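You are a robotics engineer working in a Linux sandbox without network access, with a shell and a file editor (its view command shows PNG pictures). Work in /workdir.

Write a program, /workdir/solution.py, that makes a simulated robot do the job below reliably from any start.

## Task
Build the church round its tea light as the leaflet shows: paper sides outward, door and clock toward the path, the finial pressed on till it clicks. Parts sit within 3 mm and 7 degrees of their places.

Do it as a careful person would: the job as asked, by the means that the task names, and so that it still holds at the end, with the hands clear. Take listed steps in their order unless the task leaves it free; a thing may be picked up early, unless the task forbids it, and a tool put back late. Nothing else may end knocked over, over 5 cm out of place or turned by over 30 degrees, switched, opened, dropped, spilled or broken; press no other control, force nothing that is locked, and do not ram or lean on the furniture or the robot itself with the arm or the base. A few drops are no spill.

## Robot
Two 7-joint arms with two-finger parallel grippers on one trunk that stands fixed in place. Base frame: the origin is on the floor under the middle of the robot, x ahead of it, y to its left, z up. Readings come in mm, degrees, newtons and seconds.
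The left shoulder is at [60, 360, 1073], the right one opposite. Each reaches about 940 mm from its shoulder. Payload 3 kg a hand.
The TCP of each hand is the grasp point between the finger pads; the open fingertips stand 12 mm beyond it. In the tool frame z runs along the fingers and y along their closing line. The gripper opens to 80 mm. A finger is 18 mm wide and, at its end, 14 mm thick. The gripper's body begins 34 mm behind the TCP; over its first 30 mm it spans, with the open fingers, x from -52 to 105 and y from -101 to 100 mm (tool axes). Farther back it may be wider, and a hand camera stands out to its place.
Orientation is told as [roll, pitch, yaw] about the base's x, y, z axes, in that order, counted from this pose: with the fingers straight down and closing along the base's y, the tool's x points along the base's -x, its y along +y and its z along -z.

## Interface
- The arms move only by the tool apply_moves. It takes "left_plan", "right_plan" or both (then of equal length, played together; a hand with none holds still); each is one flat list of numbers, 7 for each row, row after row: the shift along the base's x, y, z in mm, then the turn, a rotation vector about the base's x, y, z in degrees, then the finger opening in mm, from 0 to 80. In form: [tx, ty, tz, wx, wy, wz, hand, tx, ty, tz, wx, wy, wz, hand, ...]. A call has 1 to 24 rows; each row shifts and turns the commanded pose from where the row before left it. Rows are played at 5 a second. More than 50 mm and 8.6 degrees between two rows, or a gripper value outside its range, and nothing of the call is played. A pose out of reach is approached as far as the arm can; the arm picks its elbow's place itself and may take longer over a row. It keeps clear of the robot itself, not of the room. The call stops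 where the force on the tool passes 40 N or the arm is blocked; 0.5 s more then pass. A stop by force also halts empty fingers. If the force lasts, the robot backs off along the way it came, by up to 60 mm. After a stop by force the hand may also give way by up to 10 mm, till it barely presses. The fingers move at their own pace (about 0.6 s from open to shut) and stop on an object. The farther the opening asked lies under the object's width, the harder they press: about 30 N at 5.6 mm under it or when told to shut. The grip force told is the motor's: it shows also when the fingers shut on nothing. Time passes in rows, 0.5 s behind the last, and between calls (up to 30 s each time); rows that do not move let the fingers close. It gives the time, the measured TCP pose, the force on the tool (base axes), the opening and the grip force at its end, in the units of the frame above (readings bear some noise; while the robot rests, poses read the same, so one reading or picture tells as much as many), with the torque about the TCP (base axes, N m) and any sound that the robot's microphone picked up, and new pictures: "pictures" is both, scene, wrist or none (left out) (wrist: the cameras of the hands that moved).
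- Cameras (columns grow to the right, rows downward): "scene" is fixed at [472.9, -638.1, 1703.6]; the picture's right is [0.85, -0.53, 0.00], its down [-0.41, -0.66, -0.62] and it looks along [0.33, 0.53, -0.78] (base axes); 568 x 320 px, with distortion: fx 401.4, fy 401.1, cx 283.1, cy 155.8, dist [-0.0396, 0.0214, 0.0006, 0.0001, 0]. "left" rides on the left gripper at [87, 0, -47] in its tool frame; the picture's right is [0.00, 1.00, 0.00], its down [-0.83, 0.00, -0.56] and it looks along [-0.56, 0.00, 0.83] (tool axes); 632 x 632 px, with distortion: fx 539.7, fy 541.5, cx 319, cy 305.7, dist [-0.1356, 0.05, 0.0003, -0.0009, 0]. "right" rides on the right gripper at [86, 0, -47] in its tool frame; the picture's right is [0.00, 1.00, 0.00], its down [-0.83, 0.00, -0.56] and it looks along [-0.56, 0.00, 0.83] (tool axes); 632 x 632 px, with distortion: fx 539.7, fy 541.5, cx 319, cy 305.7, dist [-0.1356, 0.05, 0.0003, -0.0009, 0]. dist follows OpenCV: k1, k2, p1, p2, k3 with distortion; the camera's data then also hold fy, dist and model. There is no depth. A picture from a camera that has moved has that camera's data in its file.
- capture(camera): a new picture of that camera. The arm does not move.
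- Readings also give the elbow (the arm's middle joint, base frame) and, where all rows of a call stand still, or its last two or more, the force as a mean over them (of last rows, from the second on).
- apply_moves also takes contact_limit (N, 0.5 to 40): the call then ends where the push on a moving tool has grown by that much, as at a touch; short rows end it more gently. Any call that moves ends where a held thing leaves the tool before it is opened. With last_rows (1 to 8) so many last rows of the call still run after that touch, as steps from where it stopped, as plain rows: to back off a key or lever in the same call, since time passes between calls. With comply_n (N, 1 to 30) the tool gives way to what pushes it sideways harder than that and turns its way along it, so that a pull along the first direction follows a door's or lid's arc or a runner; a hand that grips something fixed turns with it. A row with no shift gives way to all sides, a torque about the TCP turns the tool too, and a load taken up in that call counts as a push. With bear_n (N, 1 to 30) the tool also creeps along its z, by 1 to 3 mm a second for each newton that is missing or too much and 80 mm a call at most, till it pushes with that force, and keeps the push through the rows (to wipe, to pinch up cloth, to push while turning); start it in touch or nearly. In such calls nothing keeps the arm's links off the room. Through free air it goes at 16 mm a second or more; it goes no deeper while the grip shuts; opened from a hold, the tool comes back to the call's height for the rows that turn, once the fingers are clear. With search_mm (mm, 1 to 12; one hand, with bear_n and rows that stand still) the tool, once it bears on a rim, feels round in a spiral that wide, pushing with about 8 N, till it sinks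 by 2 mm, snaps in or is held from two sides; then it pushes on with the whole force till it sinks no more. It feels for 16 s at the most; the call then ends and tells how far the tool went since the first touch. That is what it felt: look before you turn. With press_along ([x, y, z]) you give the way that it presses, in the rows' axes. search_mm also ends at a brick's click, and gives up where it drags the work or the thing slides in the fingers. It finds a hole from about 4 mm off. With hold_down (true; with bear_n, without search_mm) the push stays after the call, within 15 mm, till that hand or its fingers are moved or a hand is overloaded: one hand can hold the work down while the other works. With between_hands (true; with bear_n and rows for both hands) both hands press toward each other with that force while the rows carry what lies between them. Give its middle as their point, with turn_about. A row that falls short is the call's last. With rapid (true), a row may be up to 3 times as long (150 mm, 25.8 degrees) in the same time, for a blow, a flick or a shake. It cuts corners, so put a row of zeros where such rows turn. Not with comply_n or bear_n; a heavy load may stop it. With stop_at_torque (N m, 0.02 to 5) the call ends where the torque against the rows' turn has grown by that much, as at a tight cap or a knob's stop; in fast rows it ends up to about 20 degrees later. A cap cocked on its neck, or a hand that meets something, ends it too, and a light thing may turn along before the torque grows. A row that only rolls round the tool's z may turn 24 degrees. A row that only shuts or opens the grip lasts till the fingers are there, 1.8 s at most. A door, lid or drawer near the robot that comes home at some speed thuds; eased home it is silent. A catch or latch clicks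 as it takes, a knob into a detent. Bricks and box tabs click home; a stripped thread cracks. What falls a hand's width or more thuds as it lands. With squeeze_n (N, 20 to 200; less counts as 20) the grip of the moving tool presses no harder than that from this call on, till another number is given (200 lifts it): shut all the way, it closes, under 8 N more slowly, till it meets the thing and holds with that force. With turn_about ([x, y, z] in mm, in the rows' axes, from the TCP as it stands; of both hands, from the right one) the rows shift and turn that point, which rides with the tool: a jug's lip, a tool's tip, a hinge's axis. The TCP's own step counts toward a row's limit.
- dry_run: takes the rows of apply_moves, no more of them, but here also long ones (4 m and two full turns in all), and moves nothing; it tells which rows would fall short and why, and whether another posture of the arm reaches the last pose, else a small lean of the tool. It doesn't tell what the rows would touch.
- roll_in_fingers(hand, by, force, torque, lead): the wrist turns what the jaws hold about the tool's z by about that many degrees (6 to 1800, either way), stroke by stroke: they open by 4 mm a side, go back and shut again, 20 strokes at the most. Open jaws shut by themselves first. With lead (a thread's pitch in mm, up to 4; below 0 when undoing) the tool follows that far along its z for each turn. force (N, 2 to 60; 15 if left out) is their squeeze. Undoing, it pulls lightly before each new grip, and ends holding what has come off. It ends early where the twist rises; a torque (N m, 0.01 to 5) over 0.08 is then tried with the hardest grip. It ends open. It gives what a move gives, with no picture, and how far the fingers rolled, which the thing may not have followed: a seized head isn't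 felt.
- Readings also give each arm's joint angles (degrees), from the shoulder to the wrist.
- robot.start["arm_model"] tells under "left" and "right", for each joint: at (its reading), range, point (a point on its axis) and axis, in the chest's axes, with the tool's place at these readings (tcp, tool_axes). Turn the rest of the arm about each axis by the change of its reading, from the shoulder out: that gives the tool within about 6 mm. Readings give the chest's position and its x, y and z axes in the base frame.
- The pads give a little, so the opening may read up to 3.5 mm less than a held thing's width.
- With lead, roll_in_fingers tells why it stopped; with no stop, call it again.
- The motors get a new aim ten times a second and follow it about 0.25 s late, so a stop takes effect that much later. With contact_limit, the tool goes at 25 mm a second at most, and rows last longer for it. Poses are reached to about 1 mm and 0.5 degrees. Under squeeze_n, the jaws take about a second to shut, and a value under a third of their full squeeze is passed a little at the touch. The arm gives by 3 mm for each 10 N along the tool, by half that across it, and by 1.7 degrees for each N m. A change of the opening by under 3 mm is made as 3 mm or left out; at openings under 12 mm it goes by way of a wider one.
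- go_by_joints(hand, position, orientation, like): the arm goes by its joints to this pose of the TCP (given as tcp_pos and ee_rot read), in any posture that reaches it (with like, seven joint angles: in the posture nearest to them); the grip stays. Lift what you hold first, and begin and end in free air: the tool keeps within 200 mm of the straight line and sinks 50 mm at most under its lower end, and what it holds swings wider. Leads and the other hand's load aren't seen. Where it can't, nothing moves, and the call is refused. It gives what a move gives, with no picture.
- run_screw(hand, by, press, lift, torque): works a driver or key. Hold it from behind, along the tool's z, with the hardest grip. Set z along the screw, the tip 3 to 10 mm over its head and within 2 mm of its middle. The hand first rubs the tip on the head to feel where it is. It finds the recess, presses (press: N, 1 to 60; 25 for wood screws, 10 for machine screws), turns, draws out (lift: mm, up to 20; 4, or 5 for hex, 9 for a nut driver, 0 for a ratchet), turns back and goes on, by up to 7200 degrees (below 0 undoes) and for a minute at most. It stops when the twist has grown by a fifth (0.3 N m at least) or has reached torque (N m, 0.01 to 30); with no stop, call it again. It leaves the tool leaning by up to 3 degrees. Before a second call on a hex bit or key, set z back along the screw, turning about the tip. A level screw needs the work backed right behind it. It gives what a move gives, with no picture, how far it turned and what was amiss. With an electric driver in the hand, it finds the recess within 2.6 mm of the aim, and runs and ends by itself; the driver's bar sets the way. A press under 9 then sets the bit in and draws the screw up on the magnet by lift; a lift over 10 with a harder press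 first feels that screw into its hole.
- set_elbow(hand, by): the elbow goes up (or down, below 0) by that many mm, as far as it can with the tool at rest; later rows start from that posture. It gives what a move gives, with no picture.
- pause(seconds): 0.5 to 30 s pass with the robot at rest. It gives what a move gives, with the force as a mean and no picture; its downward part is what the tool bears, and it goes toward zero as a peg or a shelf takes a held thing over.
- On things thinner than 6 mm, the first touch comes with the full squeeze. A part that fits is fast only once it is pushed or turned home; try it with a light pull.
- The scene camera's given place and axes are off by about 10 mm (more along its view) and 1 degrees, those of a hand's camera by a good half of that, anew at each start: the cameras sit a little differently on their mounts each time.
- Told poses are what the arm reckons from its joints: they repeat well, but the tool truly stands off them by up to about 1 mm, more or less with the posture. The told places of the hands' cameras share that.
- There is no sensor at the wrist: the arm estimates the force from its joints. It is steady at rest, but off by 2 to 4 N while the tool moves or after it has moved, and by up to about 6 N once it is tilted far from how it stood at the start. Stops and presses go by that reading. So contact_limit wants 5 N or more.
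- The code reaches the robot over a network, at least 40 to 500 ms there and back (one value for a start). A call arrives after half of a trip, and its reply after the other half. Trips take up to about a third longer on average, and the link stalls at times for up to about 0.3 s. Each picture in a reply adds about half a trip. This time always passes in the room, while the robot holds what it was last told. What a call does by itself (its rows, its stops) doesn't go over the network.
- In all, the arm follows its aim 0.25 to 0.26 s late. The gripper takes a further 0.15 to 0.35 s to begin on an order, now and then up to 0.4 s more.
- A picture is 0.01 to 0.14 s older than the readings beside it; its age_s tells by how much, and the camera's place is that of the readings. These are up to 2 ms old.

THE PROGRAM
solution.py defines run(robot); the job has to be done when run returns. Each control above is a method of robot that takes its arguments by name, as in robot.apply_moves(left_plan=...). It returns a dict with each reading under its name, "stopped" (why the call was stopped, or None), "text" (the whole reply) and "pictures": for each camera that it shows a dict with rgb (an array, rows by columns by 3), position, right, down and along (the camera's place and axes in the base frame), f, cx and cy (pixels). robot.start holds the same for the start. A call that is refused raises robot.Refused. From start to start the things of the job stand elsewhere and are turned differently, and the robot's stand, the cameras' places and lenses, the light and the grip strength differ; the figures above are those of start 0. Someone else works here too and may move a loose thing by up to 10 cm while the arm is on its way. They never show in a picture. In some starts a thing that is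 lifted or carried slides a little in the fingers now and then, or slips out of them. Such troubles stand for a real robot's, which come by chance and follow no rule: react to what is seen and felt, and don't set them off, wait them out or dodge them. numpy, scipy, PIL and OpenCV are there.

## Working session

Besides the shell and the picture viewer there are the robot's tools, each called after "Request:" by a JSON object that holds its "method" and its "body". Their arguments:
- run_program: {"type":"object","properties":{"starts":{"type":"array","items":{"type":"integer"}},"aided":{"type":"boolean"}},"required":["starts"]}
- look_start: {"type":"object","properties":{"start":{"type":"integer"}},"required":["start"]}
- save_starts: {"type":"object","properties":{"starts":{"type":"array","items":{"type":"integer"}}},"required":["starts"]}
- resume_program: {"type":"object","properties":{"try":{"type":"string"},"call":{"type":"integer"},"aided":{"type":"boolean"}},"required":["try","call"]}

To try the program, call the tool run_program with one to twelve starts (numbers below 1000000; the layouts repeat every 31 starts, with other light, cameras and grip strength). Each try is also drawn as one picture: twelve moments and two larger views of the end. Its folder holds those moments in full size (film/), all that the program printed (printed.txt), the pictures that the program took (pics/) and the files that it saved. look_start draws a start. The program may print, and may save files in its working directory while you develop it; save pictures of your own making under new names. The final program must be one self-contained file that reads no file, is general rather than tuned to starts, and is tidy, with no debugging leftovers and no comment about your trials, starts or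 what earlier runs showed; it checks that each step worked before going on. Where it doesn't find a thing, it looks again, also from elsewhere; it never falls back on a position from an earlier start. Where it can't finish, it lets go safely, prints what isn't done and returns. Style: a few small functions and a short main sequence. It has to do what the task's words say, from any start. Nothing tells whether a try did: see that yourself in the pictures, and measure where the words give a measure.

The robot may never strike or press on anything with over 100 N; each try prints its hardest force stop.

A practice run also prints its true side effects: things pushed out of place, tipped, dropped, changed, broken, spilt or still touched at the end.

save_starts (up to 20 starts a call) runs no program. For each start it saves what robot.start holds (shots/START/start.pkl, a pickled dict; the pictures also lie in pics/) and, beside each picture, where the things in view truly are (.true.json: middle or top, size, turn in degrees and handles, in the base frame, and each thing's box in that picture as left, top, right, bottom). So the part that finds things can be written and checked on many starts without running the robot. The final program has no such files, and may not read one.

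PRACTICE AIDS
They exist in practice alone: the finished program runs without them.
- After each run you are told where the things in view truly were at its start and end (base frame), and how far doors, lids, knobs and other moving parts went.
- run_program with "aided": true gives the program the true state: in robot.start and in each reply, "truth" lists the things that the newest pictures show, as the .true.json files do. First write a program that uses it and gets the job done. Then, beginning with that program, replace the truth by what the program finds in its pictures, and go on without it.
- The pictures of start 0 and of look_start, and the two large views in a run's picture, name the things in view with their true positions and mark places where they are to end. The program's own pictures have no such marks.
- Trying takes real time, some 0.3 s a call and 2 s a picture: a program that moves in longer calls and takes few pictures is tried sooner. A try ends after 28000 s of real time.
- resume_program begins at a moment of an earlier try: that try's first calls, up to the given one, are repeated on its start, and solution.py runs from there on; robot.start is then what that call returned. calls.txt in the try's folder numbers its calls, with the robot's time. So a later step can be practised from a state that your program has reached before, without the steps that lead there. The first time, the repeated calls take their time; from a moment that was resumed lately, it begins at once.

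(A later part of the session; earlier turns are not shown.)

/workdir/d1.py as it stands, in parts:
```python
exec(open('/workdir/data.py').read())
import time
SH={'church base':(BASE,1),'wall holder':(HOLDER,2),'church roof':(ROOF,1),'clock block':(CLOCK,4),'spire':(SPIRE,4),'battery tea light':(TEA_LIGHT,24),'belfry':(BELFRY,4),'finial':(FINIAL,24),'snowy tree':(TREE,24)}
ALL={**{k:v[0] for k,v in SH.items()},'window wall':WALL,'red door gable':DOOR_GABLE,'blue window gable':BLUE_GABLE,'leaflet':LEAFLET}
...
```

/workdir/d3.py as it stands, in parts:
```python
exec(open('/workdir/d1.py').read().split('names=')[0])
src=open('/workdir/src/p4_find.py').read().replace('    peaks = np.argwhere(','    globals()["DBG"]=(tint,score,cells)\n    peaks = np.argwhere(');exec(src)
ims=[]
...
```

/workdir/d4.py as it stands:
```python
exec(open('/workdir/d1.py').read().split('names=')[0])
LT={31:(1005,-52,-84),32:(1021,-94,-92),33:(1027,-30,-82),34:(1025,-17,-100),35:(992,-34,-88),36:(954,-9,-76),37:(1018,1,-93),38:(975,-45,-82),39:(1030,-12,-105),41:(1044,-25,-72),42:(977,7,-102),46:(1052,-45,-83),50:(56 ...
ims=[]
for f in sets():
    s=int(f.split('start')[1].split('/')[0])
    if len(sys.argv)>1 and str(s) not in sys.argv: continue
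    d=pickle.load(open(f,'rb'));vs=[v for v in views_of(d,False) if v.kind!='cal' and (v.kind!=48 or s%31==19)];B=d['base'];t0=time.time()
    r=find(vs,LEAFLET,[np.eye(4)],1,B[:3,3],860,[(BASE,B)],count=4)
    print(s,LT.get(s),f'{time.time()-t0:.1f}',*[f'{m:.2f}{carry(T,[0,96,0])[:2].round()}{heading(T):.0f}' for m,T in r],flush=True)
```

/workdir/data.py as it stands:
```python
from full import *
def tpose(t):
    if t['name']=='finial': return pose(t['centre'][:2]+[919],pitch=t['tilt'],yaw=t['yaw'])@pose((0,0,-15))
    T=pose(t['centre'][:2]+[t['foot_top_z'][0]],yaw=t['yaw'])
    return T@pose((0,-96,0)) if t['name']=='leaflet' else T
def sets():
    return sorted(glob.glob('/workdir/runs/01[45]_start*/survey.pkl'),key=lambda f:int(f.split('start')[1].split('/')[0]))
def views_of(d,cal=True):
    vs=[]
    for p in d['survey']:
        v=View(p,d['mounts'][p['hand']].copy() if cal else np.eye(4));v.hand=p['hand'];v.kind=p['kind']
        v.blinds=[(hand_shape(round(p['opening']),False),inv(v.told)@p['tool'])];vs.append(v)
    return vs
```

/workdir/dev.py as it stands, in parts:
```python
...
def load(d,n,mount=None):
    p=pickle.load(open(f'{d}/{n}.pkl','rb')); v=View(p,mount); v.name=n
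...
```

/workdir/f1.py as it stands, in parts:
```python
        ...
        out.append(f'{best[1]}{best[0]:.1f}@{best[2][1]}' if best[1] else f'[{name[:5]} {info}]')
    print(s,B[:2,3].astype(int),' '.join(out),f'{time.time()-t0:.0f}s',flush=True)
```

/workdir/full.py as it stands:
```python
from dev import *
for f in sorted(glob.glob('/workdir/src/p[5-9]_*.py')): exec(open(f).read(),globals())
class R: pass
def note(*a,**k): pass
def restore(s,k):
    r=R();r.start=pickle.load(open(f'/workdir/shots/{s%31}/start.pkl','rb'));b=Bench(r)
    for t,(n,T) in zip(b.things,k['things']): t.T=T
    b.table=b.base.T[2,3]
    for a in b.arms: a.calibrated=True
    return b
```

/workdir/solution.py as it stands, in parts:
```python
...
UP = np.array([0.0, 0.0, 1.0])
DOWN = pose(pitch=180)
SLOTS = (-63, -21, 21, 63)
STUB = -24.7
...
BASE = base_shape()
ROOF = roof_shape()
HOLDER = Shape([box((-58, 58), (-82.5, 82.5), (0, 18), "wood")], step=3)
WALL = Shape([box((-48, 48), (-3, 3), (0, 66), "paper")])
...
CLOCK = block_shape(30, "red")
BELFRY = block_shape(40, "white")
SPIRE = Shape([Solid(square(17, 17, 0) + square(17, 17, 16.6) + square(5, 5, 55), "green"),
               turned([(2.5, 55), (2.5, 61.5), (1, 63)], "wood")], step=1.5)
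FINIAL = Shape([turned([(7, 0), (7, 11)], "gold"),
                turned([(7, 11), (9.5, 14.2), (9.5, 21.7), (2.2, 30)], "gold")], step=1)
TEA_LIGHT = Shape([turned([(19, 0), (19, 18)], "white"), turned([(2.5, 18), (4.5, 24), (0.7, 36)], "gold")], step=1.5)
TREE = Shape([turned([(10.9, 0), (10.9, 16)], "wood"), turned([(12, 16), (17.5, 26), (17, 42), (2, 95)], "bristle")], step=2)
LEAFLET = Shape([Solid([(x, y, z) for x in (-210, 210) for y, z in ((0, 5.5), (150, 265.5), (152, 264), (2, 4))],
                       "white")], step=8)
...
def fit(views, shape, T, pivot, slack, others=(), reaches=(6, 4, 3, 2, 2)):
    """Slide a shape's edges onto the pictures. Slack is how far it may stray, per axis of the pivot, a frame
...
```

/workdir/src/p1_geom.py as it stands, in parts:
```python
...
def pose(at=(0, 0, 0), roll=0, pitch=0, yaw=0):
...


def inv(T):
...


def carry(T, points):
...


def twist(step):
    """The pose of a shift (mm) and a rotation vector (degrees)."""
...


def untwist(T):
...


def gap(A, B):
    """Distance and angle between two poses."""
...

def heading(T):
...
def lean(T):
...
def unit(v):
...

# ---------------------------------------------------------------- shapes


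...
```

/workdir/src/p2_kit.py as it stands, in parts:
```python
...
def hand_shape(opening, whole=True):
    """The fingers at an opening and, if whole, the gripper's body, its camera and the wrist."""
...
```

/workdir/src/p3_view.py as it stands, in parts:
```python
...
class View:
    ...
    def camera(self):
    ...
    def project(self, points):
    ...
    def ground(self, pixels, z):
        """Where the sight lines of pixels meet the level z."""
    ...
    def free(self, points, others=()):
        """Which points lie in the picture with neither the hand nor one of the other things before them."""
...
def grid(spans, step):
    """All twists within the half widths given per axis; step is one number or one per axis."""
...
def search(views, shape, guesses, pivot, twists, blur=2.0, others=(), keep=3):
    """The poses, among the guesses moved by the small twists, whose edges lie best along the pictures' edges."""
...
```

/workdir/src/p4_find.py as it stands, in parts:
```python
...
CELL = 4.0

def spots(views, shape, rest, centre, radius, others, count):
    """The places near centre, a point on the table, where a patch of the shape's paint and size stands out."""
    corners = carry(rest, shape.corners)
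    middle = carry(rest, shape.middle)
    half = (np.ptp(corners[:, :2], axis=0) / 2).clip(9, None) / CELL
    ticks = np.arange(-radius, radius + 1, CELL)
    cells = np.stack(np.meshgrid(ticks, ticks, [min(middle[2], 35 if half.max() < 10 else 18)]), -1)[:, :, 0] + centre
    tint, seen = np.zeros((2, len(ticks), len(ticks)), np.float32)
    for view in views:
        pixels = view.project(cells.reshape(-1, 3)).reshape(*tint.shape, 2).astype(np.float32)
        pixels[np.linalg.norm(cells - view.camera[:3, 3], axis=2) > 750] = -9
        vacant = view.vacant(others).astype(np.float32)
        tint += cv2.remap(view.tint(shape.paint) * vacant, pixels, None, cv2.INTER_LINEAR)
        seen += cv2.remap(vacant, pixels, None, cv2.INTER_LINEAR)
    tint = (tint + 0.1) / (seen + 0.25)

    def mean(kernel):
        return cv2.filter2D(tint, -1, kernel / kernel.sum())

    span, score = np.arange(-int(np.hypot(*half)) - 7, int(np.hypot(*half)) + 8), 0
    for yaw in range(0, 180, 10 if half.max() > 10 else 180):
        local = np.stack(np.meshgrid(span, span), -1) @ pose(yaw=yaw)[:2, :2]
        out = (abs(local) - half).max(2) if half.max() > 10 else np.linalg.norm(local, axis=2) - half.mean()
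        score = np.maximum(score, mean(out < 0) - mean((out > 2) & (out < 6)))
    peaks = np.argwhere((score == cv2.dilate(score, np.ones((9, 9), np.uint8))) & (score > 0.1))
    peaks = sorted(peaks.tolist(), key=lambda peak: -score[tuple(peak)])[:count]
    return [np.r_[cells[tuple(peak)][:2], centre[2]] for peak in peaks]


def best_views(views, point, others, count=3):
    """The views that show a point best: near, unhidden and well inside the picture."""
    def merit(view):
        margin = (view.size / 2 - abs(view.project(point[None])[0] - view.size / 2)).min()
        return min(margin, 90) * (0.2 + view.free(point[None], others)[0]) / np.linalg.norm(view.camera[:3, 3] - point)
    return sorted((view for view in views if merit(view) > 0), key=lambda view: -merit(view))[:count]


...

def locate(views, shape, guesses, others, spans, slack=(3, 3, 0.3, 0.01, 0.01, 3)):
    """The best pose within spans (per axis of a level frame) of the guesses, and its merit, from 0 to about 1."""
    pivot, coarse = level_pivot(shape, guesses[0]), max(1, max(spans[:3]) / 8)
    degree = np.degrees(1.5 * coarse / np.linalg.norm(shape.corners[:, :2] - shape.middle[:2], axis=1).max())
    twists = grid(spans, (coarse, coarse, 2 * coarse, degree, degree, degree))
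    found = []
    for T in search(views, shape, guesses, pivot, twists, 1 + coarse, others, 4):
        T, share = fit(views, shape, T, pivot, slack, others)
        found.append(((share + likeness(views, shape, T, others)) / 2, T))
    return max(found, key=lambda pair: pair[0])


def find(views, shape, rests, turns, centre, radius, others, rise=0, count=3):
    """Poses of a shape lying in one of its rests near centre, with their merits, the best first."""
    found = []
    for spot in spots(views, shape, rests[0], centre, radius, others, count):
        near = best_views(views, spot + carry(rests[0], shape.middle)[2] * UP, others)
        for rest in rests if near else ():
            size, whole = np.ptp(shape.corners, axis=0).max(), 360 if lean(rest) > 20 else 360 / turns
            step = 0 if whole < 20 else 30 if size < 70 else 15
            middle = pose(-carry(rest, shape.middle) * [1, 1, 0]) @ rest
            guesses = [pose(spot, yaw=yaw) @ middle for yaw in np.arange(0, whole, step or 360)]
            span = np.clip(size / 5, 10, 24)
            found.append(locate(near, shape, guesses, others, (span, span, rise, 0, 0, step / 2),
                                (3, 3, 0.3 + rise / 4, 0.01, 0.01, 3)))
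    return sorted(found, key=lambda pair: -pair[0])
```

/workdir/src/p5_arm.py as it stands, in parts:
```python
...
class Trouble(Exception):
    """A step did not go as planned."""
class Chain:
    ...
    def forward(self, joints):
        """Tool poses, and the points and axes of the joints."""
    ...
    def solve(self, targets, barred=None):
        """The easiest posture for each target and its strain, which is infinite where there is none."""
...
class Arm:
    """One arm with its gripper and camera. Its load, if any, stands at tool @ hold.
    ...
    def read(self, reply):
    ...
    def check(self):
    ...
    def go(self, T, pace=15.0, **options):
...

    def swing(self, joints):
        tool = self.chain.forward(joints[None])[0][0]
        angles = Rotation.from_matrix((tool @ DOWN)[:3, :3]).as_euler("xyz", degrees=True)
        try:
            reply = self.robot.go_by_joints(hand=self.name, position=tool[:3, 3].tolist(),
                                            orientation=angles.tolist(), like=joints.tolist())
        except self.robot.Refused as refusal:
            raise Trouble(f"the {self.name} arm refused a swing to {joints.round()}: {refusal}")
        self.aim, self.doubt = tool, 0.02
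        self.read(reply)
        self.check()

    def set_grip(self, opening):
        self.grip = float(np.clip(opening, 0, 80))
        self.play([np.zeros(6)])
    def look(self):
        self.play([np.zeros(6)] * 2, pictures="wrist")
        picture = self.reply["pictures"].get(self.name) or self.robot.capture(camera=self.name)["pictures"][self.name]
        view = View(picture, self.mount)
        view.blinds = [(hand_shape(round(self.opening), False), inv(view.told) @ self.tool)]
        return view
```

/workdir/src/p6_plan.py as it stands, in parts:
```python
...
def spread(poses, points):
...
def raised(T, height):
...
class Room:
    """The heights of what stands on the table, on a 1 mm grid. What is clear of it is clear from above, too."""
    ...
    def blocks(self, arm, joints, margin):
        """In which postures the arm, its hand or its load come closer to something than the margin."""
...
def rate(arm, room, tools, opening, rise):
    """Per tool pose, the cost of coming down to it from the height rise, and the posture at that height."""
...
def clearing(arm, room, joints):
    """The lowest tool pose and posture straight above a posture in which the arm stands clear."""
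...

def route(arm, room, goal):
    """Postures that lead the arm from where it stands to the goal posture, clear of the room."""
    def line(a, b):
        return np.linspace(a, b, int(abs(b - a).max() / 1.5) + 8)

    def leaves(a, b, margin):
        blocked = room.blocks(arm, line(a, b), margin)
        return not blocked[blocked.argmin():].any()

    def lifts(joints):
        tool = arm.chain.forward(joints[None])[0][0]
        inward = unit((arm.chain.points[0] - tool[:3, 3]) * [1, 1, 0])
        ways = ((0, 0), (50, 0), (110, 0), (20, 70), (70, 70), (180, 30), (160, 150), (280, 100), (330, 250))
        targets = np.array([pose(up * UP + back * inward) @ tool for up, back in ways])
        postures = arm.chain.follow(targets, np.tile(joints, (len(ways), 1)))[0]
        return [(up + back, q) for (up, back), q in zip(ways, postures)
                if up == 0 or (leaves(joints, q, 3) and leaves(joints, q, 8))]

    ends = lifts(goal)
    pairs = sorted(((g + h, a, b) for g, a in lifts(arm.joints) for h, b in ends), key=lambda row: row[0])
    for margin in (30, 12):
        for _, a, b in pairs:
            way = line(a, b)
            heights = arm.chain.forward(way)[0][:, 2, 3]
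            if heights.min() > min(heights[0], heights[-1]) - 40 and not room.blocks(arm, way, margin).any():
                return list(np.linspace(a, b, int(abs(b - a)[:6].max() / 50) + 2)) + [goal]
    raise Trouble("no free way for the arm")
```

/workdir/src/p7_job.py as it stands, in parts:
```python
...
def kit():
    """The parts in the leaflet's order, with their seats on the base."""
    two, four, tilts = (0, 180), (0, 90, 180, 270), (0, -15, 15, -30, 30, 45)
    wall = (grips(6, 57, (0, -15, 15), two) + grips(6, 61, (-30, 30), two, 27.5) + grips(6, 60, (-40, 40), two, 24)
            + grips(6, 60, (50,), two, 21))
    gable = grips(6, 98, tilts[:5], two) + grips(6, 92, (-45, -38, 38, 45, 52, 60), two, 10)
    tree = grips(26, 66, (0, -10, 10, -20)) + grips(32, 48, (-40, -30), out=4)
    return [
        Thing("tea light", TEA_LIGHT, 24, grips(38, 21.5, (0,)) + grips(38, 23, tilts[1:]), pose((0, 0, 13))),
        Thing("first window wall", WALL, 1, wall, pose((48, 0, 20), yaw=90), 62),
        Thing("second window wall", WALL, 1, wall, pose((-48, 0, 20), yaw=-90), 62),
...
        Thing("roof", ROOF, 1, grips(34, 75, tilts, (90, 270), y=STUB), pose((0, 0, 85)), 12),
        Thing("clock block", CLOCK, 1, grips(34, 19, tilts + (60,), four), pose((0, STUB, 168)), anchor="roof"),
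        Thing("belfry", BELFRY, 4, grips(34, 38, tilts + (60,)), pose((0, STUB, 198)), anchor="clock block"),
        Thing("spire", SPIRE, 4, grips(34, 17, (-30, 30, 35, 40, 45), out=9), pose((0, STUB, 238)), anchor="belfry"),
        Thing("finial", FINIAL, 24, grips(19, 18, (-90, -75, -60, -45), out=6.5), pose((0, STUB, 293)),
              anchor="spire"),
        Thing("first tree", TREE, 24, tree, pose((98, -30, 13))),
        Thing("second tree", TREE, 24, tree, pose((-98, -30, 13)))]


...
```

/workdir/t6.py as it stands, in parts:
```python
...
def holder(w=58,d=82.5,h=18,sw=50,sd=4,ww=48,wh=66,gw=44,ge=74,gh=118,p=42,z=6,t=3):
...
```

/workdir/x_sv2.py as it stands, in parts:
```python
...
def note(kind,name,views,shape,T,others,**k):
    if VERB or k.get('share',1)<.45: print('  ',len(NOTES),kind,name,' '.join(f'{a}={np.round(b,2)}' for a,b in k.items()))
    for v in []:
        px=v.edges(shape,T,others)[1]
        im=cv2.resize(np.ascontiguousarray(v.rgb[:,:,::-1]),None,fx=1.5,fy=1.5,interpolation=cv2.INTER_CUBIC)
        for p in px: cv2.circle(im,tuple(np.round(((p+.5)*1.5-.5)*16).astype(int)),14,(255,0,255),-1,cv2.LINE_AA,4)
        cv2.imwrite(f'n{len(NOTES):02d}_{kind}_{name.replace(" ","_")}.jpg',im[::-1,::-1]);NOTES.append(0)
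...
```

```bash
cd /workdir && python3 - <<'E'
s=open('src/p4_find.py').read()
a=s.index('def spots');b=s.index('def best_views')
s=s[:a]+'''def patch(shape, rest):
    """The middle and the half sides of the low part of a shape that lies in a rest."""
    corners = carry(rest, shape.corners)
    corners = corners[corners[:, 2] < 70]
    return (corners.min(0) + corners.max(0)) / 2, np.ptp(corners[:, :2], axis=0).clip(18, None) / 2


def spots(views, shape, rest, centre, radius, others, count):
    """The places near centre, a point on the table, where a patch of the shape's paint and size stands out."""
    middle, half = patch(shape, rest)
    ticks = np.arange(-radius, radius + 1, CELL)
    cells = np.stack(np.meshgrid(ticks, ticks, [min(middle[2], 30)]), -1)[:, :, 0] + centre
    tint, seen = np.zeros((2, len(ticks), len(ticks)))
    for view in views:
        pixels = view.project(cells.reshape(-1, 3)).reshape(*tint.shape, 2).astype(np.float32)
        pixels[np.linalg.norm(cells - view.camera[:3, 3], axis=2) > 750] = -9
        vacant = view.vacant(others).astype(np.float32)
        tint += cv2.remap(view.tint(shape.paint) * vacant, pixels, None, cv2.INTER_LINEAR)
        seen += cv2.remap(vacant, pixels, None, cv2.INTER_LINEAR)
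    tint, score = ((tint + 0.1) / (seen + 0.25)).astype(np.float32), 0
    reach = int(np.hypot(*half) / CELL) + 7
    plane = np.stack(np.meshgrid(*[np.arange(-reach, reach + 1) * CELL] * 2), -1)
    for yaw in np.arange(0, 180, 600 / half.max() if half.max() > 30 else 180):
        out = (abs(plane @ pose(yaw=yaw)[:2, :2]) - half).max(2)
        inside, ring = out < -1, (out > 7) & (out < 24)
        score = np.maximum(score, cv2.filter2D(tint, -1, inside / inside.sum() - ring / ring.sum()))
    found = []
    while len(found) < count and score.max() > 0.1:
        found.append(cells[np.unravel_index(score.argmax(), score.shape)] * [1, 1, 0] + centre * UP)
        score[np.linalg.norm((cells - found[-1])[..., :2], axis=2) < 1.3 * half.max()] = 0
    return found


'''+s[b:]
s=s.replace('''near = best_views(views, spot + carry(rests[0], shape.middle)[2] * UP, others)''','''near = best_views(views, spot + patch(shape, rests[0])[0] * UP, others)''')
s=s.replace('''middle = pose(-carry(rest, shape.middle) * [1, 1, 0]) @ rest''','''middle = pose(-patch(shape, rest)[0] * [1, 1, 0]) @ rest''')
open('src/p4_find.py','w').write(s)
E
sed -i 's/count=4/count=6/' d4.py; python3 d4.py
```

```text
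31 (1005, -52, -84) 5.4 0.76[950. 563.]-45 0.68[1008.  -43.]-84 0.47[430. -99.]90 0.35[1127.   89.]-171 0.28[427. 196.]90 0.22[1151. -295.]-85
32 (1021, -94, -92) 4.9 0.66[1017.  -98.]-92 0.65[932. 550.]-45 0.37[1130.  348.]-46 0.30[345. 271.]138 0.29[417.  39.]90 0.21[ 421. -218.]90
33 (1027, -30, -82) 4.7 0.75[960. 562.]-45 0.49[1035.  -35.]-82 0.21[ 424. -109.]89 0.19[1163. -284.]-83 0.12[247. 384.]124 0.07[378. 156.]107
34 (1025, -17, -100) 5.6 0.76[1016.  -22.]-100 0.55[942. 545.]-46 0.26[423. 178.]89 0.22[1137.  338.]-48 0.22[ 423. -105.]92 0.03[1070. -365.]164
35 (992, -34, -88) 5.3 0.84[996. -34.]-88 0.72[940. 562.]-45 0.28[ 423. -111.]90 0.21[387. 242.]143 0.20[1136.  363.]-46 0.18[ 970. -279.]89
36 (954, -9, -76) 5.3 0.56[939. 540.]-45 0.52[954.  -7.]-76 0.41[1142. -171.]-8 0.24[ 422. -112.]90 0.20[339. 255.]147 0.05[977. 304.]15
37 (1018, 1, -93) 4.8 0.78[1016.    6.]-93 0.70[943. 560.]-45 0.46[744. 754.]-44 0.33[426. -99.]90 0.26[ 995. -248.]-95 0.24[426. 187.]89
38 (975, -45, -82) 5.0 0.70[964. 555.]-45 0.66[981. -48.]-83 0.39[1013. -291.]-83 0.30[430. -64.]90 0.23[360. 216.]158 0.01[1053.  279.]12
39 (1030, -12, -105) 4.9 0.75[ 669. -706.]57 0.74[1033.   -7.]-106 0.57[1017.  573.]-45 0.17[435. 103.]136 0.06[ 688. -121.]-90 0.03[1070. -339.]164
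40 None 5.1 0.85[1052.  -73.]-93 0.65[984. 523.]-45 0.43[929. 822.]-45 0.35[ 462. -129.]90 0.34[459. 153.]90 -0.01[261. 311.]136
41 (1044, -25, -72) 5.3 0.68[952. 555.]-45 0.64[1051.  -24.]-71 0.40[426. 188.]90 0.35[ 432. -109.]92 0.30[1132. -269.]-75 0.08[1064.  302.]23
42 (977, 7, -102) 5.6 0.72[973.   4.]-102 0.57[944. 553.]-46 0.42[1060. -142.]-15 0.37[ 425. -107.]90 0.25[1146.  359.]-42 0.05[374. 156.]107
46 (1052, -45, -83) 4.9 0.79[1065.  -50.]-83 0.60[1020.  549.]-45 0.52[499.  17.]90 0.42[ 876. -731.]-135 0.29[1034.  201.]-83 0.09[603. 381.]-47
48 None 4.7 0.79[1060.  -74.]-102 0.68[987. 526.]-45 0.46[922. 828.]-42 0.39[ 459. -123.]89 0.30[459. 155.]90 0.01[258. 313.]136
50 (565, -726, -121) 4.7 0.80[ 569. -725.]-122 0.78[ -165. -1099.]180 0.56[ 968. -272.]-90 0.41[1170.  -76.]-91 0.41[ 738. -683.]151 0.21[ 585. -967.]-51
52 None 4.2 0.69[1073. -107.]-79 0.55[1020.  475.]-45 0.37[386. 256.]134 0.35[ 493. -149.]89 0.31[1120. -338.]-78
81 (565, -726, -121) 5.1 0.83[ -176. -1102.]-180 0.69[ 564. -733.]-121 0.56[ 969. -283.]-90 0.50[ 576. -982.]-53 0.41[1155.   49.]-90 0.39[ 703. -678.]150
```

```bash
cd /workdir && git init -q 2>/dev/null; rm -rf src_old; cat > src/p7_bench.py <<'E'
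# ---------------------------------------------------------------- the things on the table

Grip = collections.namedtuple("Grip", "pose width cost")
UPRIGHT = [np.eye(4)]


def grips(width, height, tilts, yaws=(0,), out=0.0, y=0.0, cost=0.0):
    """Tool poses on a part. The wrist leans away from the camera for a positive tilt, and out shifts it that way."""
    return [Grip(pose((0, y, 0), yaw=yaw) @ pose((np.copysign(out, tilt), 0, height), pitch=tilt) @ DOWN,
                 width, cost + (tilt / 60) ** 2) for yaw in yaws for tilt in tilts]


class Thing:
    """Something on the table. Its pose T is None while it is unknown or in a hand; on is what it rides on.
    A part goes depth deep into its seat, a pose on the base, which is measured on the part named anchor."""

    def __init__(self, name, shape, turns=1, grips=(), seat=None, depth=8, anchor="base", rests=UPRIGHT):
        self.name, self.shape, self.grips, self.rests = name, shape, grips, rests
        self.seat, self.depth, self.anchor = seat, depth, anchor
        self.turns = np.array([pose(yaw=360 * i / turns) for i in range(turns)])
        self.flat = shape in (WALL, BLUE_GABLE, DOOR_GABLE)
        self.T, self.on, self.last, self.done = None, None, None, False


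def kit():
    """The parts in the leaflet's order."""
    two, four, tilts = (0, 180), (0, 90, 180, 270), (0, -15, 15, -30, 30, 45)
    wall = (grips(6, 57, (0, -15, 15), two) + grips(6, 61, (-30, 30), two, 27.5) + grips(6, 60, (-40, 40), two, 24)
            + grips(6, 60, (50,), two, 21))
    gable = grips(6, 98, tilts[:5], two) + grips(6, 92, (-45, -38, 38, 45, 52, 60), two, 10)
    tree = grips(36, 48, (-35, 35), out=3) + grips(36, 44, (-40, 40, -45, 45, 50))
    return [
        Thing("tea light", TEA_LIGHT, 24, grips(38, 21.5, (0,)) + grips(38, 23, tilts[1:]), pose((0, 0, 13))),
        Thing("first window wall", WALL, 1, wall, pose((48, 0, 20), yaw=90), 62),
        Thing("second window wall", WALL, 1, wall, pose((-48, 0, 20), yaw=-90), 62),
        Thing("blue window gable", BLUE_GABLE, 1, gable, pose((0, 52, 20), yaw=180), 62),
        Thing("red door gable", DOOR_GABLE, 1, gable, pose((0, -52, 20)), 62),
        Thing("roof", ROOF, 1, grips(34, 75, tilts, (90, 270), y=STUB), pose((0, 0, 85)), 12),
        Thing("clock block", CLOCK, 1, grips(34, 19, tilts + (60,), four), pose((0, STUB, 168)), anchor="roof"),
        Thing("belfry", BELFRY, 4, grips(34, 38, tilts + (60,)), pose((0, STUB, 198)), anchor="clock block"),
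        Thing("spire", SPIRE, 4, grips(34, 17, (-30, 30, 35, 40, 45), out=9), pose((0, STUB, 238)), anchor="belfry"),
        Thing("finial", FINIAL, 24, grips(19, 18, (-90, -75, -60, -45, -20, 20, 45), out=6.5), pose((0, STUB, 293)),
              anchor="spire", rests=[pose((0, 0, 9), pitch=94) @ pose((0, 0, -15))] + UPRIGHT),
        Thing("first tree", TREE, 24, tree, pose((98, -30, 13))),
        Thing("second tree", TREE, 24, tree, pose((-98, -30, 13)))]


class Bench:
    """The arms, and all that is known of the table. Until the parts are found, all of it counts as clutter."""

    def __init__(self, robot):
        self.arms = [Arm(robot, "right"), Arm(robot, "left")]
        self.parts, self.base, self.holder = kit(), Thing("base", BASE), Thing("wall holder", HOLDER, 2)
        self.things = [self.base, self.holder] + self.parts
        self.table, self.clutter, self.lookouts, self.places = 1000.0, 125, {}, []

    def named(self, name):
        return next(thing for thing in self.things if thing.name == name)

    def standing(self, *but):
        return [(thing.shape, thing.T) for thing in self.things if thing.T is not None and thing not in but]

    def room(self, *but):
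        return Room(self.table + self.clutter, self.standing(*but))

    def shift(self, thing, T):
        """Note a thing's new pose; what rides on it goes along."""
        for rider in self.things:
            if rider.on is thing and rider.T is not None:
                rider.T = T @ inv(thing.T) @ rider.T
        thing.T, thing.last = T, T[:3, 3].copy()


# ---------------------------------------------------------------- moving about and looking

LOOKOUT = pose((560, 0, 1300), pitch=8) @ DOWN
EYE = np.array([[87.0, 0, -47]])


def swing_over(arm, room, posture):
    """Go up till the hand is clear, swing over, and come down into the posture."""
    above = clearing(arm, room, arm.joints)[0][2, 3] - arm.chain.forward(arm.joints[None])[0][0, 2, 3]
    if above > 1:
        arm.go(raised(arm.tool, above))
    over = clearing(arm, room, posture)[1]
    if not any(all(arm.swing(step) for step in route(arm, room, over, skip)) for skip in range(0, 24, 3)):
        raise Trouble(f"the {arm.name} arm found no way")
    goal = arm.chain.forward(posture[None])[0][0]
    if gap(arm.tool, goal)[0] > 4:
        arm.go(goal)


def park(bench, arm):
    if not arm.parked:
        swing_over(arm, bench.room(), arm.chain.solve((pose((330, arm.side * 520, 1300)) @ DOWN)[None])[0][0])
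        arm.parked = True


def travel(bench, arm, posture):
    """Bring one arm into a posture, with the other one out of its way."""
    park(bench, bench.arms[arm is bench.arms[0]])
    arm.parked = False
    swing_over(arm, bench.room(), posture)


def look_along(bench, bearing):
    """The picture from high up along a bearing, in degrees from straight ahead."""
    if bearing not in bench.lookouts:
        arm = bench.arms[bearing > 0]
        travel(bench, arm, arm.chain.solve((pose(yaw=bearing) @ LOOKOUT)[None])[0][0])
        bench.lookouts[bearing] = arm.look()
    return bench.lookouts[bearing]


def sights(point, distance):
    """Tool poses from which the hand's camera looks at a point."""
    back = pose((0.56 * distance - 87, 0, 47 - 0.83 * distance))
    return np.array([pose(point, 0, tilt, yaw) @ DOWN @ back for tilt in (0, -25, 25) for yaw in range(0, 360, 20)])


def look_at(bench, point, distance, side=UP):
    """A picture of a point, as nearly from the given side as an arm can take it."""
    tools, room, options = sights(point, distance), bench.room(), []
    askew = 1 - unit(spread(tools, EYE)[:, 0] - point) @ unit(side)
    for arm in [arm for arm in bench.arms if arm.load] or [arm for arm in bench.arms if arm.calibrated]:
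        cost, postures = rate(arm, room, tools, 80, 0)
        cost += 6 * askew + arm.parked + np.where(room.blocks(arm, postures, 12), np.inf, 0)
        options.append((cost.min(), arm, postures[cost.argmin()]))
    cost, arm, posture = min(options, key=first)
    if cost == np.inf:
        return []
    travel(bench, arm, posture)
    return [arm.look()]


# ---------------------------------------------------------------- the survey


def find_base(bench):
    for bearing in (-8, -28, -48, -68, 8, 28, 48, 68):
        view = look_along(bench, bearing)
        middle = view.ground([view.centre], 900)[0]
        for level in (0, 30, -30, 60, -60):
            for merit, T in find([view], BASE, UPRIGHT, 1, middle + level * UP, 300, [], 1, rise=15):
                note("base", "base", [view], BASE, T, [], share=merit)
                if merit > 0.6 and view.inside(view.project(T[None, :3, 3]), 130)[0]:
                    bench.base.T, bench.table = T, T[2, 3]
                    return
    raise Trouble("the church's base is nowhere to be seen")


def find_leaflets(bench, views):
    """Note the boards that stand behind the work, leaning away from the robot."""
    centre = bench.base.T[:3, 3]
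    bench.things = [thing for thing in bench.things if thing.shape is not LEAFLET]
    for merit, T in find(views, LEAFLET, UPRIGHT, 1, centre, 700, bench.standing(), 5):
        away = unit(T[:2, 3] - centre[:2]) + unit(T[:2, 3])
        if merit > 0.4 and T[:2, 1] @ unit(away) > 0.7:
            bench.things.append(Thing("leaflet", LEAFLET))
            bench.things[-1].T = T
            note("leaflet", "leaflet", [], LEAFLET, T, [], share=merit, at=T[:2, 3], yaw=heading(T))


def calibrate(bench, arm):
    """Measure how the hand's camera sits on its mount, from pictures of the base from several sides."""
    base, tools = bench.base, sights(bench.base.T[:3, 3] + 40 * UP, 280)
    cost, postures = rate(arm, bench.room(), tools, 80, 0)
    if (cost < 2).sum() < 6:
        return []
    chosen = [cost.argmin()]
    for _ in range(3):
        apart = np.min([np.linalg.norm((tools - tools[i])[:, :3, :3] * [1, 0, 3], axis=(1, 2)) for i in chosen], 0)
        chosen.append(np.where(cost < 2, apart - 0.3 * cost, -9).argmax())
    views, seen, pivot = [], [], pose(BASE.middle)
    for i in sorted(chosen, key=lambda i: postures[i, 6]):
        travel(bench, arm, postures[i])
        views.append(arm.look())
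        starts = search(views[-1:], BASE, [base.T], pivot, grid((25, 25, 20, 0, 0, 3), (2.5, 2.5, 4, 1, 1, 1.5)), 3)
        T, share = max((fit(views[-1:], BASE, T, pivot, (3, 3, 3, 1, 1, 1), (), (8, 6, 4, 3, 2, 2)) for T in starts),
                       key=lambda pair: pair[1])
        note("cal", arm.name, views[-1:], BASE, T, [], share=share)
        seen.append(inv(views[-1].camera) @ T)

    def misses(x):
        B = base.T @ twist(np.r_[x[6:9], 0, 0, x[9]])
        rows = [untwist(inv(B) @ view.told @ twist(x[:6]) @ S) * [1, 1, 1, 3, 3, 3] for view, S in zip(views, seen)]
        return np.concatenate(rows + [x[:6] / 30, [x[8] * any(other.calibrated for other in bench.arms)]])

    result = least_squares(misses, np.zeros(10))
    print("mount", arm.name, result.x.round(1), abs(result.fun[:-7]).max().round(2))
    if abs(result.fun[:-7]).max() < 2.5:
        arm.mount[:], arm.calibrated = twist(result.x[:6]), True
        bench.shift(base, base.T @ twist(np.r_[result.x[6:9], 0, 0, result.x[9]]))
        bench.table = base.T[2, 3]
    return views


def identify(bench, thing, poses, views):
    """Among poses of a painted part, the one at which its painting shows, or is alone in being hidden."""
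    mark, views = thing.shape.marks[not thing.shape is CLOCK], list(views)
    for _ in range(4):
        scores = [painted(views, thing.shape, T, mark.paint, bench.standing(thing)) for T in poses]
        hidden = [T for T, score in zip(poses, scores) if score < 0]
        note("identify", thing.name, [], None, None, [], scores=scores)
        if max(scores) > 0.4 or len(hidden) < 2:
            return hidden[0] if hidden and max(scores) <= 0.4 else poses[np.argmax(scores)]
        T = min(hidden, key=lambda T: -T[:2, 1] @ T[:2, 3])
        views += look_at(bench, carry(T, mark.middle), 240, UP / 2 - T[:3, 1])
    raise Trouble(f"the front of the {thing.name} is not to be seen")


def empty_slots(bench, thing):
    slots = [bench.holder.T @ pose((0, y, 6), yaw=yaw) for y in SLOTS for yaw in (0, 180)]
    return [slot for slot in slots if all(gap(T, slot)[0] > 16 for shape, T in bench.standing(thing, bench.holder))]


def seek(bench, thing, views, centre, radius):
    """Find a thing in pictures, near a point or, for a wall, in the holder."""
    others = bench.standing(thing, *(rider for rider in bench.things if rider.on is thing))
    if thing.flat:
        slot = identify(bench, thing, empty_slots(bench, thing), views)
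        near = best_views(views, carry(slot, thing.shape.middle), others)
        found = [locate(near, thing.shape, [slot], others, (6, 0, 0, 0, 0, 0), (2, 0.3, 0.3, 0.01, 0.01, 0.3))]
    else:
        turns = 4 if thing.shape is CLOCK else len(thing.turns)
        found = find(views, thing.shape, thing.rests, turns, np.r_[centre[:2], bench.table], radius, others, 6)
    note("seek", thing.name, [], None, None, [], share=found[0][0] if found else 0, rest=[m for m, _ in found[1:2]])
    if not found or found[0][0] < (0.35 if thing.flat else 0.5):
        return False
    T = found[0][1]
    if thing.shape is CLOCK:
        T = identify(bench, thing, [T @ pose(yaw=yaw) for yaw in (0, 90, 180, 270)], views)
    bench.shift(thing, T)
    thing.on = bench.holder if thing.flat else None
    return True


def hunt(bench, thing):
    """Look for a thing where it was last, then all round the base."""
    round_base = [(330, 0), (-330, 0), (250, 170), (-250, 170), (450, 100), (-450, 100), (250, -70), (-250, -70)]
    points = [carry(bench.base.T, (x, y, 0)) for x, y in round_base]
    if thing.flat or thing.last is not None:
        last = np.r_[(bench.holder if thing.flat else thing).last[:2], bench.table]
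        points = [last] * 2 + sorted(points, key=lambda point: np.linalg.norm(point - last))[:0 if thing.flat else 8]
    for i, point in enumerate(points):
        views = look_at(bench, point, 390, UP - (i % 2) * unit(point * [1, 1, 0]))
        if views and (not thing.flat or seek(bench, bench.holder, views, point, 150)):
            if seek(bench, thing, views, point, 260):
                return
    raise Trouble(f"the {thing.name} is nowhere to be seen")


def survey(bench):
    """Find the base, measure both cameras on it, and find all the rest."""
    for arm in bench.arms:
        arm.go(raised(arm.tool, LOOKOUT[2, 3] - arm.tool[2, 3]), 30)
    find_base(bench)
    bearing = np.degrees(np.arctan2(bench.base.T[1, 3], bench.base.T[0, 3]))
    views = [look_along(bench, side * b) for side in (-1, 1) for b in range(8, 90, 20) if abs(side * b - bearing) < 38]
    find_leaflets(bench, views)
    close = [view for arm in bench.arms[::-1] for view in calibrate(bench, arm)]
    if not any(arm.calibrated for arm in bench.arms):
        raise Trouble("no camera could be measured")
    find_leaflets(bench, views)
    for thing in [bench.holder] + sorted(bench.parts, key=lambda part: (not part.flat, part.shape is BLUE_GABLE, part.shape is not ROOF)):
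        if not seek(bench, thing, views + close, bench.base.T[:3, 3], 540):
            hunt(bench, thing)
    bench.clutter, bench.places = 0, [part.T[:3, 3] for part in bench.parts]
E
python3 - <<'E'
s=open('/workdir/src/p4_find.py').read()
s=s.replace('''def locate(''','''def painted(views, shape, T, paint, others):
    """How well a paint shows on the front of a shape standing at T; below 0 if no picture shows that place."""
    match = []
    for view in views:
        eye = carry(inv(T), view.camera[:3, 3])
        dots = carry(T, shape.dots[paint][unit(eye - shape.dots[paint])[:, 1] < -0.22])
        x, y = np.rint(view.project(dots[view.free(dots, others)])).astype(int).T
        match += view.tint(paint)[y, x].tolist()
    return np.mean(match) if len(match) > 0.3 * len(shape.dots[paint]) else -1


def locate(''')
s=s.replace('others, rise=0, count=3):','others, count, rise=0):')
s=s.replace('max(found, key=lambda pair: pair[0])','max(found, key=first)').replace('sorted(found, key=lambda pair: -pair[0])','sorted(found, key=first, reverse=True)')
open('/workdir/src/p4_find.py','w').write(s)
s=open('/workdir/src/p1_geom.py').read()
s=s.replace('''# ---------------------------------------------------------------- shapes
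''','''def first(row):
    return row[0]


# ---------------------------------------------------------------- shapes
''')
open('/workdir/src/p1_geom.py','w').write(s)
s=open('/workdir/src/p5_arm.py').read()
s=s.replace('''    def swing(self, joints):
        tool''','''    def swing(self, joints):
        """Go by the joints into a posture; False if the robot refuses."""
        if abs(joints - self.joints).max() < 1:
            return True
        tool''')
s=s.replace('''        except self.robot.Refused as refusal:
            raise Trouble(f"the {self.name} arm refused a swing to {joints.round()}: {refusal}")
        self.aim, self.doubt = tool, 0.02
        self.read(reply)
        self.check()
''','''        except self.robot.Refused as refusal:
            print("  refused", self.joints.round(), joints.round(), str(refusal)[:60])
            return False
        self.aim, self.doubt = tool, 0.02
        self.read(reply)
        self.check()
        return True
''')
s=s.replace('''        view.blinds = [(hand_shape(round(self.opening), False), inv(view.told) @ self.tool)]
''','''        view.blinds = [(hand_shape(round(self.opening), False), inv(view.told) @ self.tool)]
        if self.load:
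            view.blinds.append((self.load.shape, inv(view.told) @ self.tool @ self.hold))
''')
open('/workdir/src/p5_arm.py','w').write(s)
s=open('/workdir/src/p6_plan.py').read()
s=s.replace('''def route(arm, room, goal):
    """Postures that lead the arm from where it stands to the goal posture, clear of the room."""''','''def route(arm, room, goal, skip):
    """Postures that lead the arm from where it stands to the goal posture, clear of the room.
    The shortest skip ways are passed over."""''')
s=s.replace('''if up == 0 or (leaves(joints, q, 3) and leaves(joints, q, 8))]''','''if up == 0 or (q[3] > min(40, joints[3]) and leaves(joints, q, 3) and leaves(joints, q, 8))]''')
s=s.replace('''for h, b in ends), key=lambda row: row[0])''','''for h, b in ends), key=first)[skip:]''')
open('/workdir/src/p6_plan.py','w').write(s)
E
git mv -k src/p7_job.py old_job.py 2>/dev/null; mv src/p7_job.py old_job.py 2>/dev/null
cat > d5.py <<'E'
exec(open('/workdir/data.py').read())
import time
LOG=[]
def note(kind,name,views,shape,T,others,**k): LOG.append(f'{kind[:4]} {name.split()[0][:5]} '+' '.join(f'{np.round(b,2)}' for a,b in k.items()))
def look_at(*a): LOG.append('LOOK');return []
NAME={'battery tea light':'tea light','church roof':'roof','snowy tree':'tree','church base':'base'}
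for f in sets():
    s=int(f.split('start')[1].split('/')[0]);LOG.clear()
    if len(sys.argv)>1 and str(s) not in sys.argv: continue
    d=pickle.load(open(f,'rb'));r=R();r.start=pickle.load(open(f'/workdir/shots/{s%31}/start.pkl','rb'));b=Bench(r);t0=time.time()
    raw={v.kind*(1 if v.hand=='left' else -1):v for v in views_of(d,False) if v.kind!='cal'};b.lookouts=raw
    find_base(b);e=untwist(inv(d['base'])@b.base.T);b.base.T=d['base'];b.table=d['base'][2,3]
    bearing=np.degrees(np.arctan2(b.base.T[1,3],b.base.T[0,3]));vs=views_of(d)
    views=[v for v in vs if v.kind!='cal' and abs(v.kind*(1 if v.hand=='left' else -1)-bearing)<38];close=[v for v in vs if v.kind=='cal']
    find_leaflets(b,views);out=f'{s} base{e[:3].round()} L{len(b.things)-14}'
    for thing in [b.holder] + sorted(b.parts, key=lambda part: (not part.flat, part.shape is BLUE_GABLE, part.shape is not ROOF)):
        try: ok=seek(b,thing,views+close,b.base.T[:3,3],540)
        except Trouble as e: ok=False
        m=[l for l in LOG if l.startswith('seek')][-1].split(' ',2)[2].replace('[','/').replace(']','').replace(' ','')
        tr=[t for t in d['truth'] if thing.name.endswith(NAME.get(t['name'],t['name']))]
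        if not ok: out+=f' {thing.name}:MISS{m}';continue
        t=min(tr,key=lambda t:np.linalg.norm(carry(thing.T,thing.shape.middle)-t['centre']));e=np.linalg.norm((carry(thing.T,thing.shape.middle)-t['centre'])[:2])
        w=360/len(thing.turns);y=(heading(thing.T)-t['yaw']+w/2)%w-w/2 if w>20 else (0 if lean(thing.T)<20 else (np.degrees(np.arctan2(thing.T[1,2],thing.T[0,2]))-t['yaw']+180)%360-180)
        out+=f' {thing.name.split()[0][:3]}{m}'+(f'(ERR {e:.0f},{y:.0f})' if e>4 or abs(y)>4 else '')
    print(out,f'{time.time()-t0:.0f}s',flush=True)
    if '-v' in sys.argv: print(*[l for l in LOG if not l.startswith('seek')],sep='\n')
E
python3 d5.py 31 50 -v
```

```text
Traceback (most recent call last):
  File "/workdir/d5.py", line 19, in <module>
    m=[l for l in LOG if l.startswith('seek')][-1].split(' ',2)[2].replace('[','/').replace(']','').replace(' ','')
      ~~~~~~~~~~~~~~~~~~~~~~~~~~~~~~~~~~~~~~~~^^^^
IndexError: list index out of range
```

```bash
cd /workdir && sed -i '1s/.*/from full import *\nfor _f in sorted(glob.glob("\/workdir\/src\/p*.py")): exec(open(_f).read())/' data.py && python3 d5.py 31 50 -v
```

```text
31 base[-9.  3. -3.] L2 wal0.71/0.34 fir0.58/ sec0.83/ red0.79/ blu0.85/ roo0.79/0.41 tea0.73/0.35 clo0.81/0.8 bel0.85/0.64 spi0.86/0.85 fin0.78/0.5 fir0.78/0.73 sec0.73/0.23 36s
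base base 0.82
leaf leafl 0.81 [908.85 -57.45] -84.71
leaf leafl 0.77 [878.52 490.75] -44.93
iden first [0.   0.   0.04 0.   0.08 0.98 0.27 0.95]
iden secon [0.   0.   0.04 0.   0.37 0.95]
iden red [0.   0.   0.   0.94]
iden blue [0.   0.82]
iden clock [-1.  0.  0.  0.]
50 base[-3.  4. -5.] L3 wal0.83/0.67 fir0.89/ second window wall:MISS0.89/ red0.92/ blu0.88/ roo0.84/0.28 tea0.84/0.46 clo0.8/0.8 bel0.8/0.41 spi0.78/0.63 fin0.76/0.54 fir0.82/0.8 sec0.8/0.35 57s
base base 0.14
base base 0.04
base base 0.07
base base 0.11
base base 0.1
base base 0.32
base base 0.34
base base 0.28
base base 0.42
base base 0.35
base base 0.82
leaf leafl 0.89 [ 481.62 -675.62] -121.64
leaf leafl 0.77 [-170.58 -993.95] -179.9
leaf leafl 0.72 [ 866.19 -276.15] -90.17
iden first [-1.    0.   -1.    0.    0.    0.89  0.01 -1.  ]
iden secon [-1.    0.   -1.    0.    0.01 -1.  ]
LOOK
iden secon [-1.    0.   -1.    0.    0.01 -1.  ]
LOOK
iden secon [-1.    0.   -1.    0.    0.01 -1.  ]
LOOK
iden secon [-1.    0.   -1.    0.    0.01 -1.  ]
LOOK
iden red [-1.    0.   -1.    0.86  0.   -1.  ]
iden blue [-1.    0.69  0.   -1.  ]
iden clock [-1.    0.73  0.   -1.  ]
```

```bash
cd /workdir && python3 - <<'E'
s=open('src/p7_bench.py').read()
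s=s.replace('''    for _ in range(4):
        scores = [painted''','''    for attempt in range(4):
        scores = [painted''')
s=s.replace('''        T = min(hidden, key=lambda T: -T[:2, 1] @ T[:2, 3])
''','''        T = sorted(hidden, key=lambda T: -T[:2, 1] @ T[:2, 3])[attempt // 2]
''').replace("240, UP / 2 - T[:3, 1])","240 + 60 * (attempt % 2), UP / 2 - T[:3, 1])")
open('src/p7_bench.py','w').write(s)
E
export OMP_NUM_THREADS=1 OPENBLAS_NUM_THREADS=1; (python3 d5.py 32 33 34 35 36 37 38 39 > my/o1.txt 2>&1 &  python3 d5.py 40 41 42 46 48 52 81 > my/o2.txt 2>&1; wait); cat my/o1.txt my/o2.txt
```

```text
32 base[ 4. -6.  6.] L2 wal0.69/0.59 fir0.75/ sec0.7/ red0.79/ blu0.85/ roo0.83/0.47 tea0.81/0.47 clock block:MISS0.83/0.83 bel0.72/0.39 spi0.83/0.83 fin0.74/0.67 fir0.74/0.66 sec0.66/0.45 42s
33 base[  1.   0. -15.] L2 wal0.61/0.43 fir0.82/ sec0.92/ red0.85/ blu0.88/ roo0.86/0.3 tea0.83/0.35 clo0.8/0.39 bel0.87/0.86 spi0.8/0.8 fin0.6/0.58(ERR 7,-8) fir0.77/0.69 sec0.69/0.36 39s
34 base[ 4.  3. -3.] L2 wal0.68/0.62(ERR 180,-90) first window wall:MISS0.2/ second window wall:MISS0.2/ red door gable:MISS-0.01/ blue window gable:MISS0.08/ roo0.88/0.49 tea0.83/0.41 clo0.8/0.58 bel0.85/0.34 spi0.87/0.87 fin0.53/0.5(ERR 4,-77) fir0.77/0.46 second tree:MISS0.46/0.26 37s
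35 base[-3. -5.  9.] L2 wal0.75/0.67(ERR 175,-72) first window wall:MISS0.21/ second window wall:MISS0.21/ red door gable:MISS0.17/ blue window gable:MISS0.01/ roo0.79/0.31 tea0.79/0.34 clo0.79/0.79 bel0.84/0.49 spi0.81/0.81 fin0.57/0.45(ERR 4,-56) fir0.69/0.23 second tree:MISS0.23/0.22 38s
36 base[-2. -5.  9.] L2 wal0.87/0.57(ERR 184,83) first window wall:MISS0.1/ second window wall:MISS0.1/ red door gable:MISS-0.09/ blue window gable:MISS0.18/ roo0.84/0.41 tea0.81/0.72 clo0.81/0.81 bel0.84/0.43 spi0.88/0.88 fin0.53/0.44(ERR 5,84) first tree:MISS0.5/0.41 second tree:MISS0.5/0.41 39s
37 base[-5. -4.  3.] L2 wal0.57/0.42 fir0.72/ sec0.93/ red0.88/ blu0.83/ roo0.81/0.26 tea0.77/0.43 clo0.76/0.49 bel0.81/0.42 spi0.82/0.71 fin0.5/0.5(ERR 8,0) fir0.79/0.7 sec0.7/0.23 40s
38 base[-4.  3.  0.] L2 wal0.64/0.6(ERR 211,75) first window wall:MISS0.14/ second window wall:MISS0.14/ red door gable:MISS0.21/ blue window gable:MISS0.06/ roo0.82/0.5 tea0.82/0.44 clock block:MISS0.85/0.85 bel0.83/0.42 spi0.86/0.84 fin0.5/0.47(ERR 80,148) fir0.74/0.36 second tree:MISS0.36/0.26 39s
39 base[-0.  7.  2.] L2 wal0.91/0.66(ERR 224,79) first window wall:MISS0.25/ second window wall:MISS0.25/ red door gable:MISS0.2/ blue window gable:MISS0.18/ roo0.87/0.5 tea0.75/0.51 clo0.8/0.8 bel0.85/0.85 spi0.83/0.75 fin0.9/0.64 fir0.66/0.31 second tree:MISS0.31/0.23 38s
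40 base[-1.  1.  3.] L2 wal0.71/0.37 fir0.82/ sec0.72/ red0.82/ blu0.79/ roo0.72/0.27 tea0.79/0.38 clock block:MISS0.84/0.8 bel0.82/0.34 spi0.8/0.8 fin0.84/0.82 fir0.71/0.51 sec0.51/0.45 40s
41 base[-0.  9. -2.] L2 wal0.6/0.55 fir0.85/ sec0.85/ red0.73/ blu0.78/ roo0.88/0.32 tea0.8/0.43 clo0.79/0.79 bel0.87/0.54 spi0.88/0.88 fin0.89/0.52 fir0.71/0.67 sec0.67/0.44 40s
42 base[ 2. -6.  6.] L2 wal0.81/0.62(ERR 188,-63) first window wall:MISS0.17/ second window wall:MISS0.17/ red door gable:MISS0.15/ blue window gable:MISS0.13/ roo0.85/0.28 tea0.82/0.4 clo0.69/0.08 bel0.83/0.31 spi0.82/0.81 fin0.82/0.61 fir0.66/0.4 second tree:MISS0.38/0.32 40s
46 base[2. 4. 7.] L2 wal0.92/0.75(ERR 172,-70) first window wall:MISS0.21/ second window wall:MISS0.21/ red door gable:MISS0.18/ blue window gable:MISS0.17/ roo0.85/0.24 tea0.84/0.36 clock block:MISS0.81/0.79 bel0.85/0.39 spi0.84/0.3 fin0.63/0.51(ERR 8,-173) fir0.58/0.22 second tree:MISS0.4/0.22 36s
48 base[ 9. -0. -3.] L2 wal0.9/0.63(ERR 183,-88) first window wall:MISS0.23/ second window wall:MISS0.23/ red door gable:MISS0.19/ blue window gable:MISS0.17/ roo0.86/0.46 tea0.82/0.4 clock block:MISS0.84/0.84 bel0.84/0.84 spi0.84/0.84 fin0.75/0.64 first tree:MISS0.47/0.28 second tree:MISS0.47/0.28 36s
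52 base[-2. -2.  7.] L2 wal0.75/0.43 fir0.87/ sec0.82/ red0.89/ blu0.87/ roo0.76/0.39 tea0.83/0.35 clo0.74/0.74(ERR 1,90) bel0.85/0.45 spi0.76/0.75 fin0.6/0.55(ERR 5,-148) fir0.84/0.68 sec0.68/0.24 41s
81 base[6. 0. 3.] L3 wal0.83/0.48 fir0.86/ second window wall:MISS0.86/ red0.95/ blu0.9/ roo0.82/0.32 tea0.83/0.48 clock block:MISS0.81/0.78 bel0.87/0.47 spi0.79/0.35 fin0.77/0.5 fir0.83/0.79 sec0.79/0.41 61s
```

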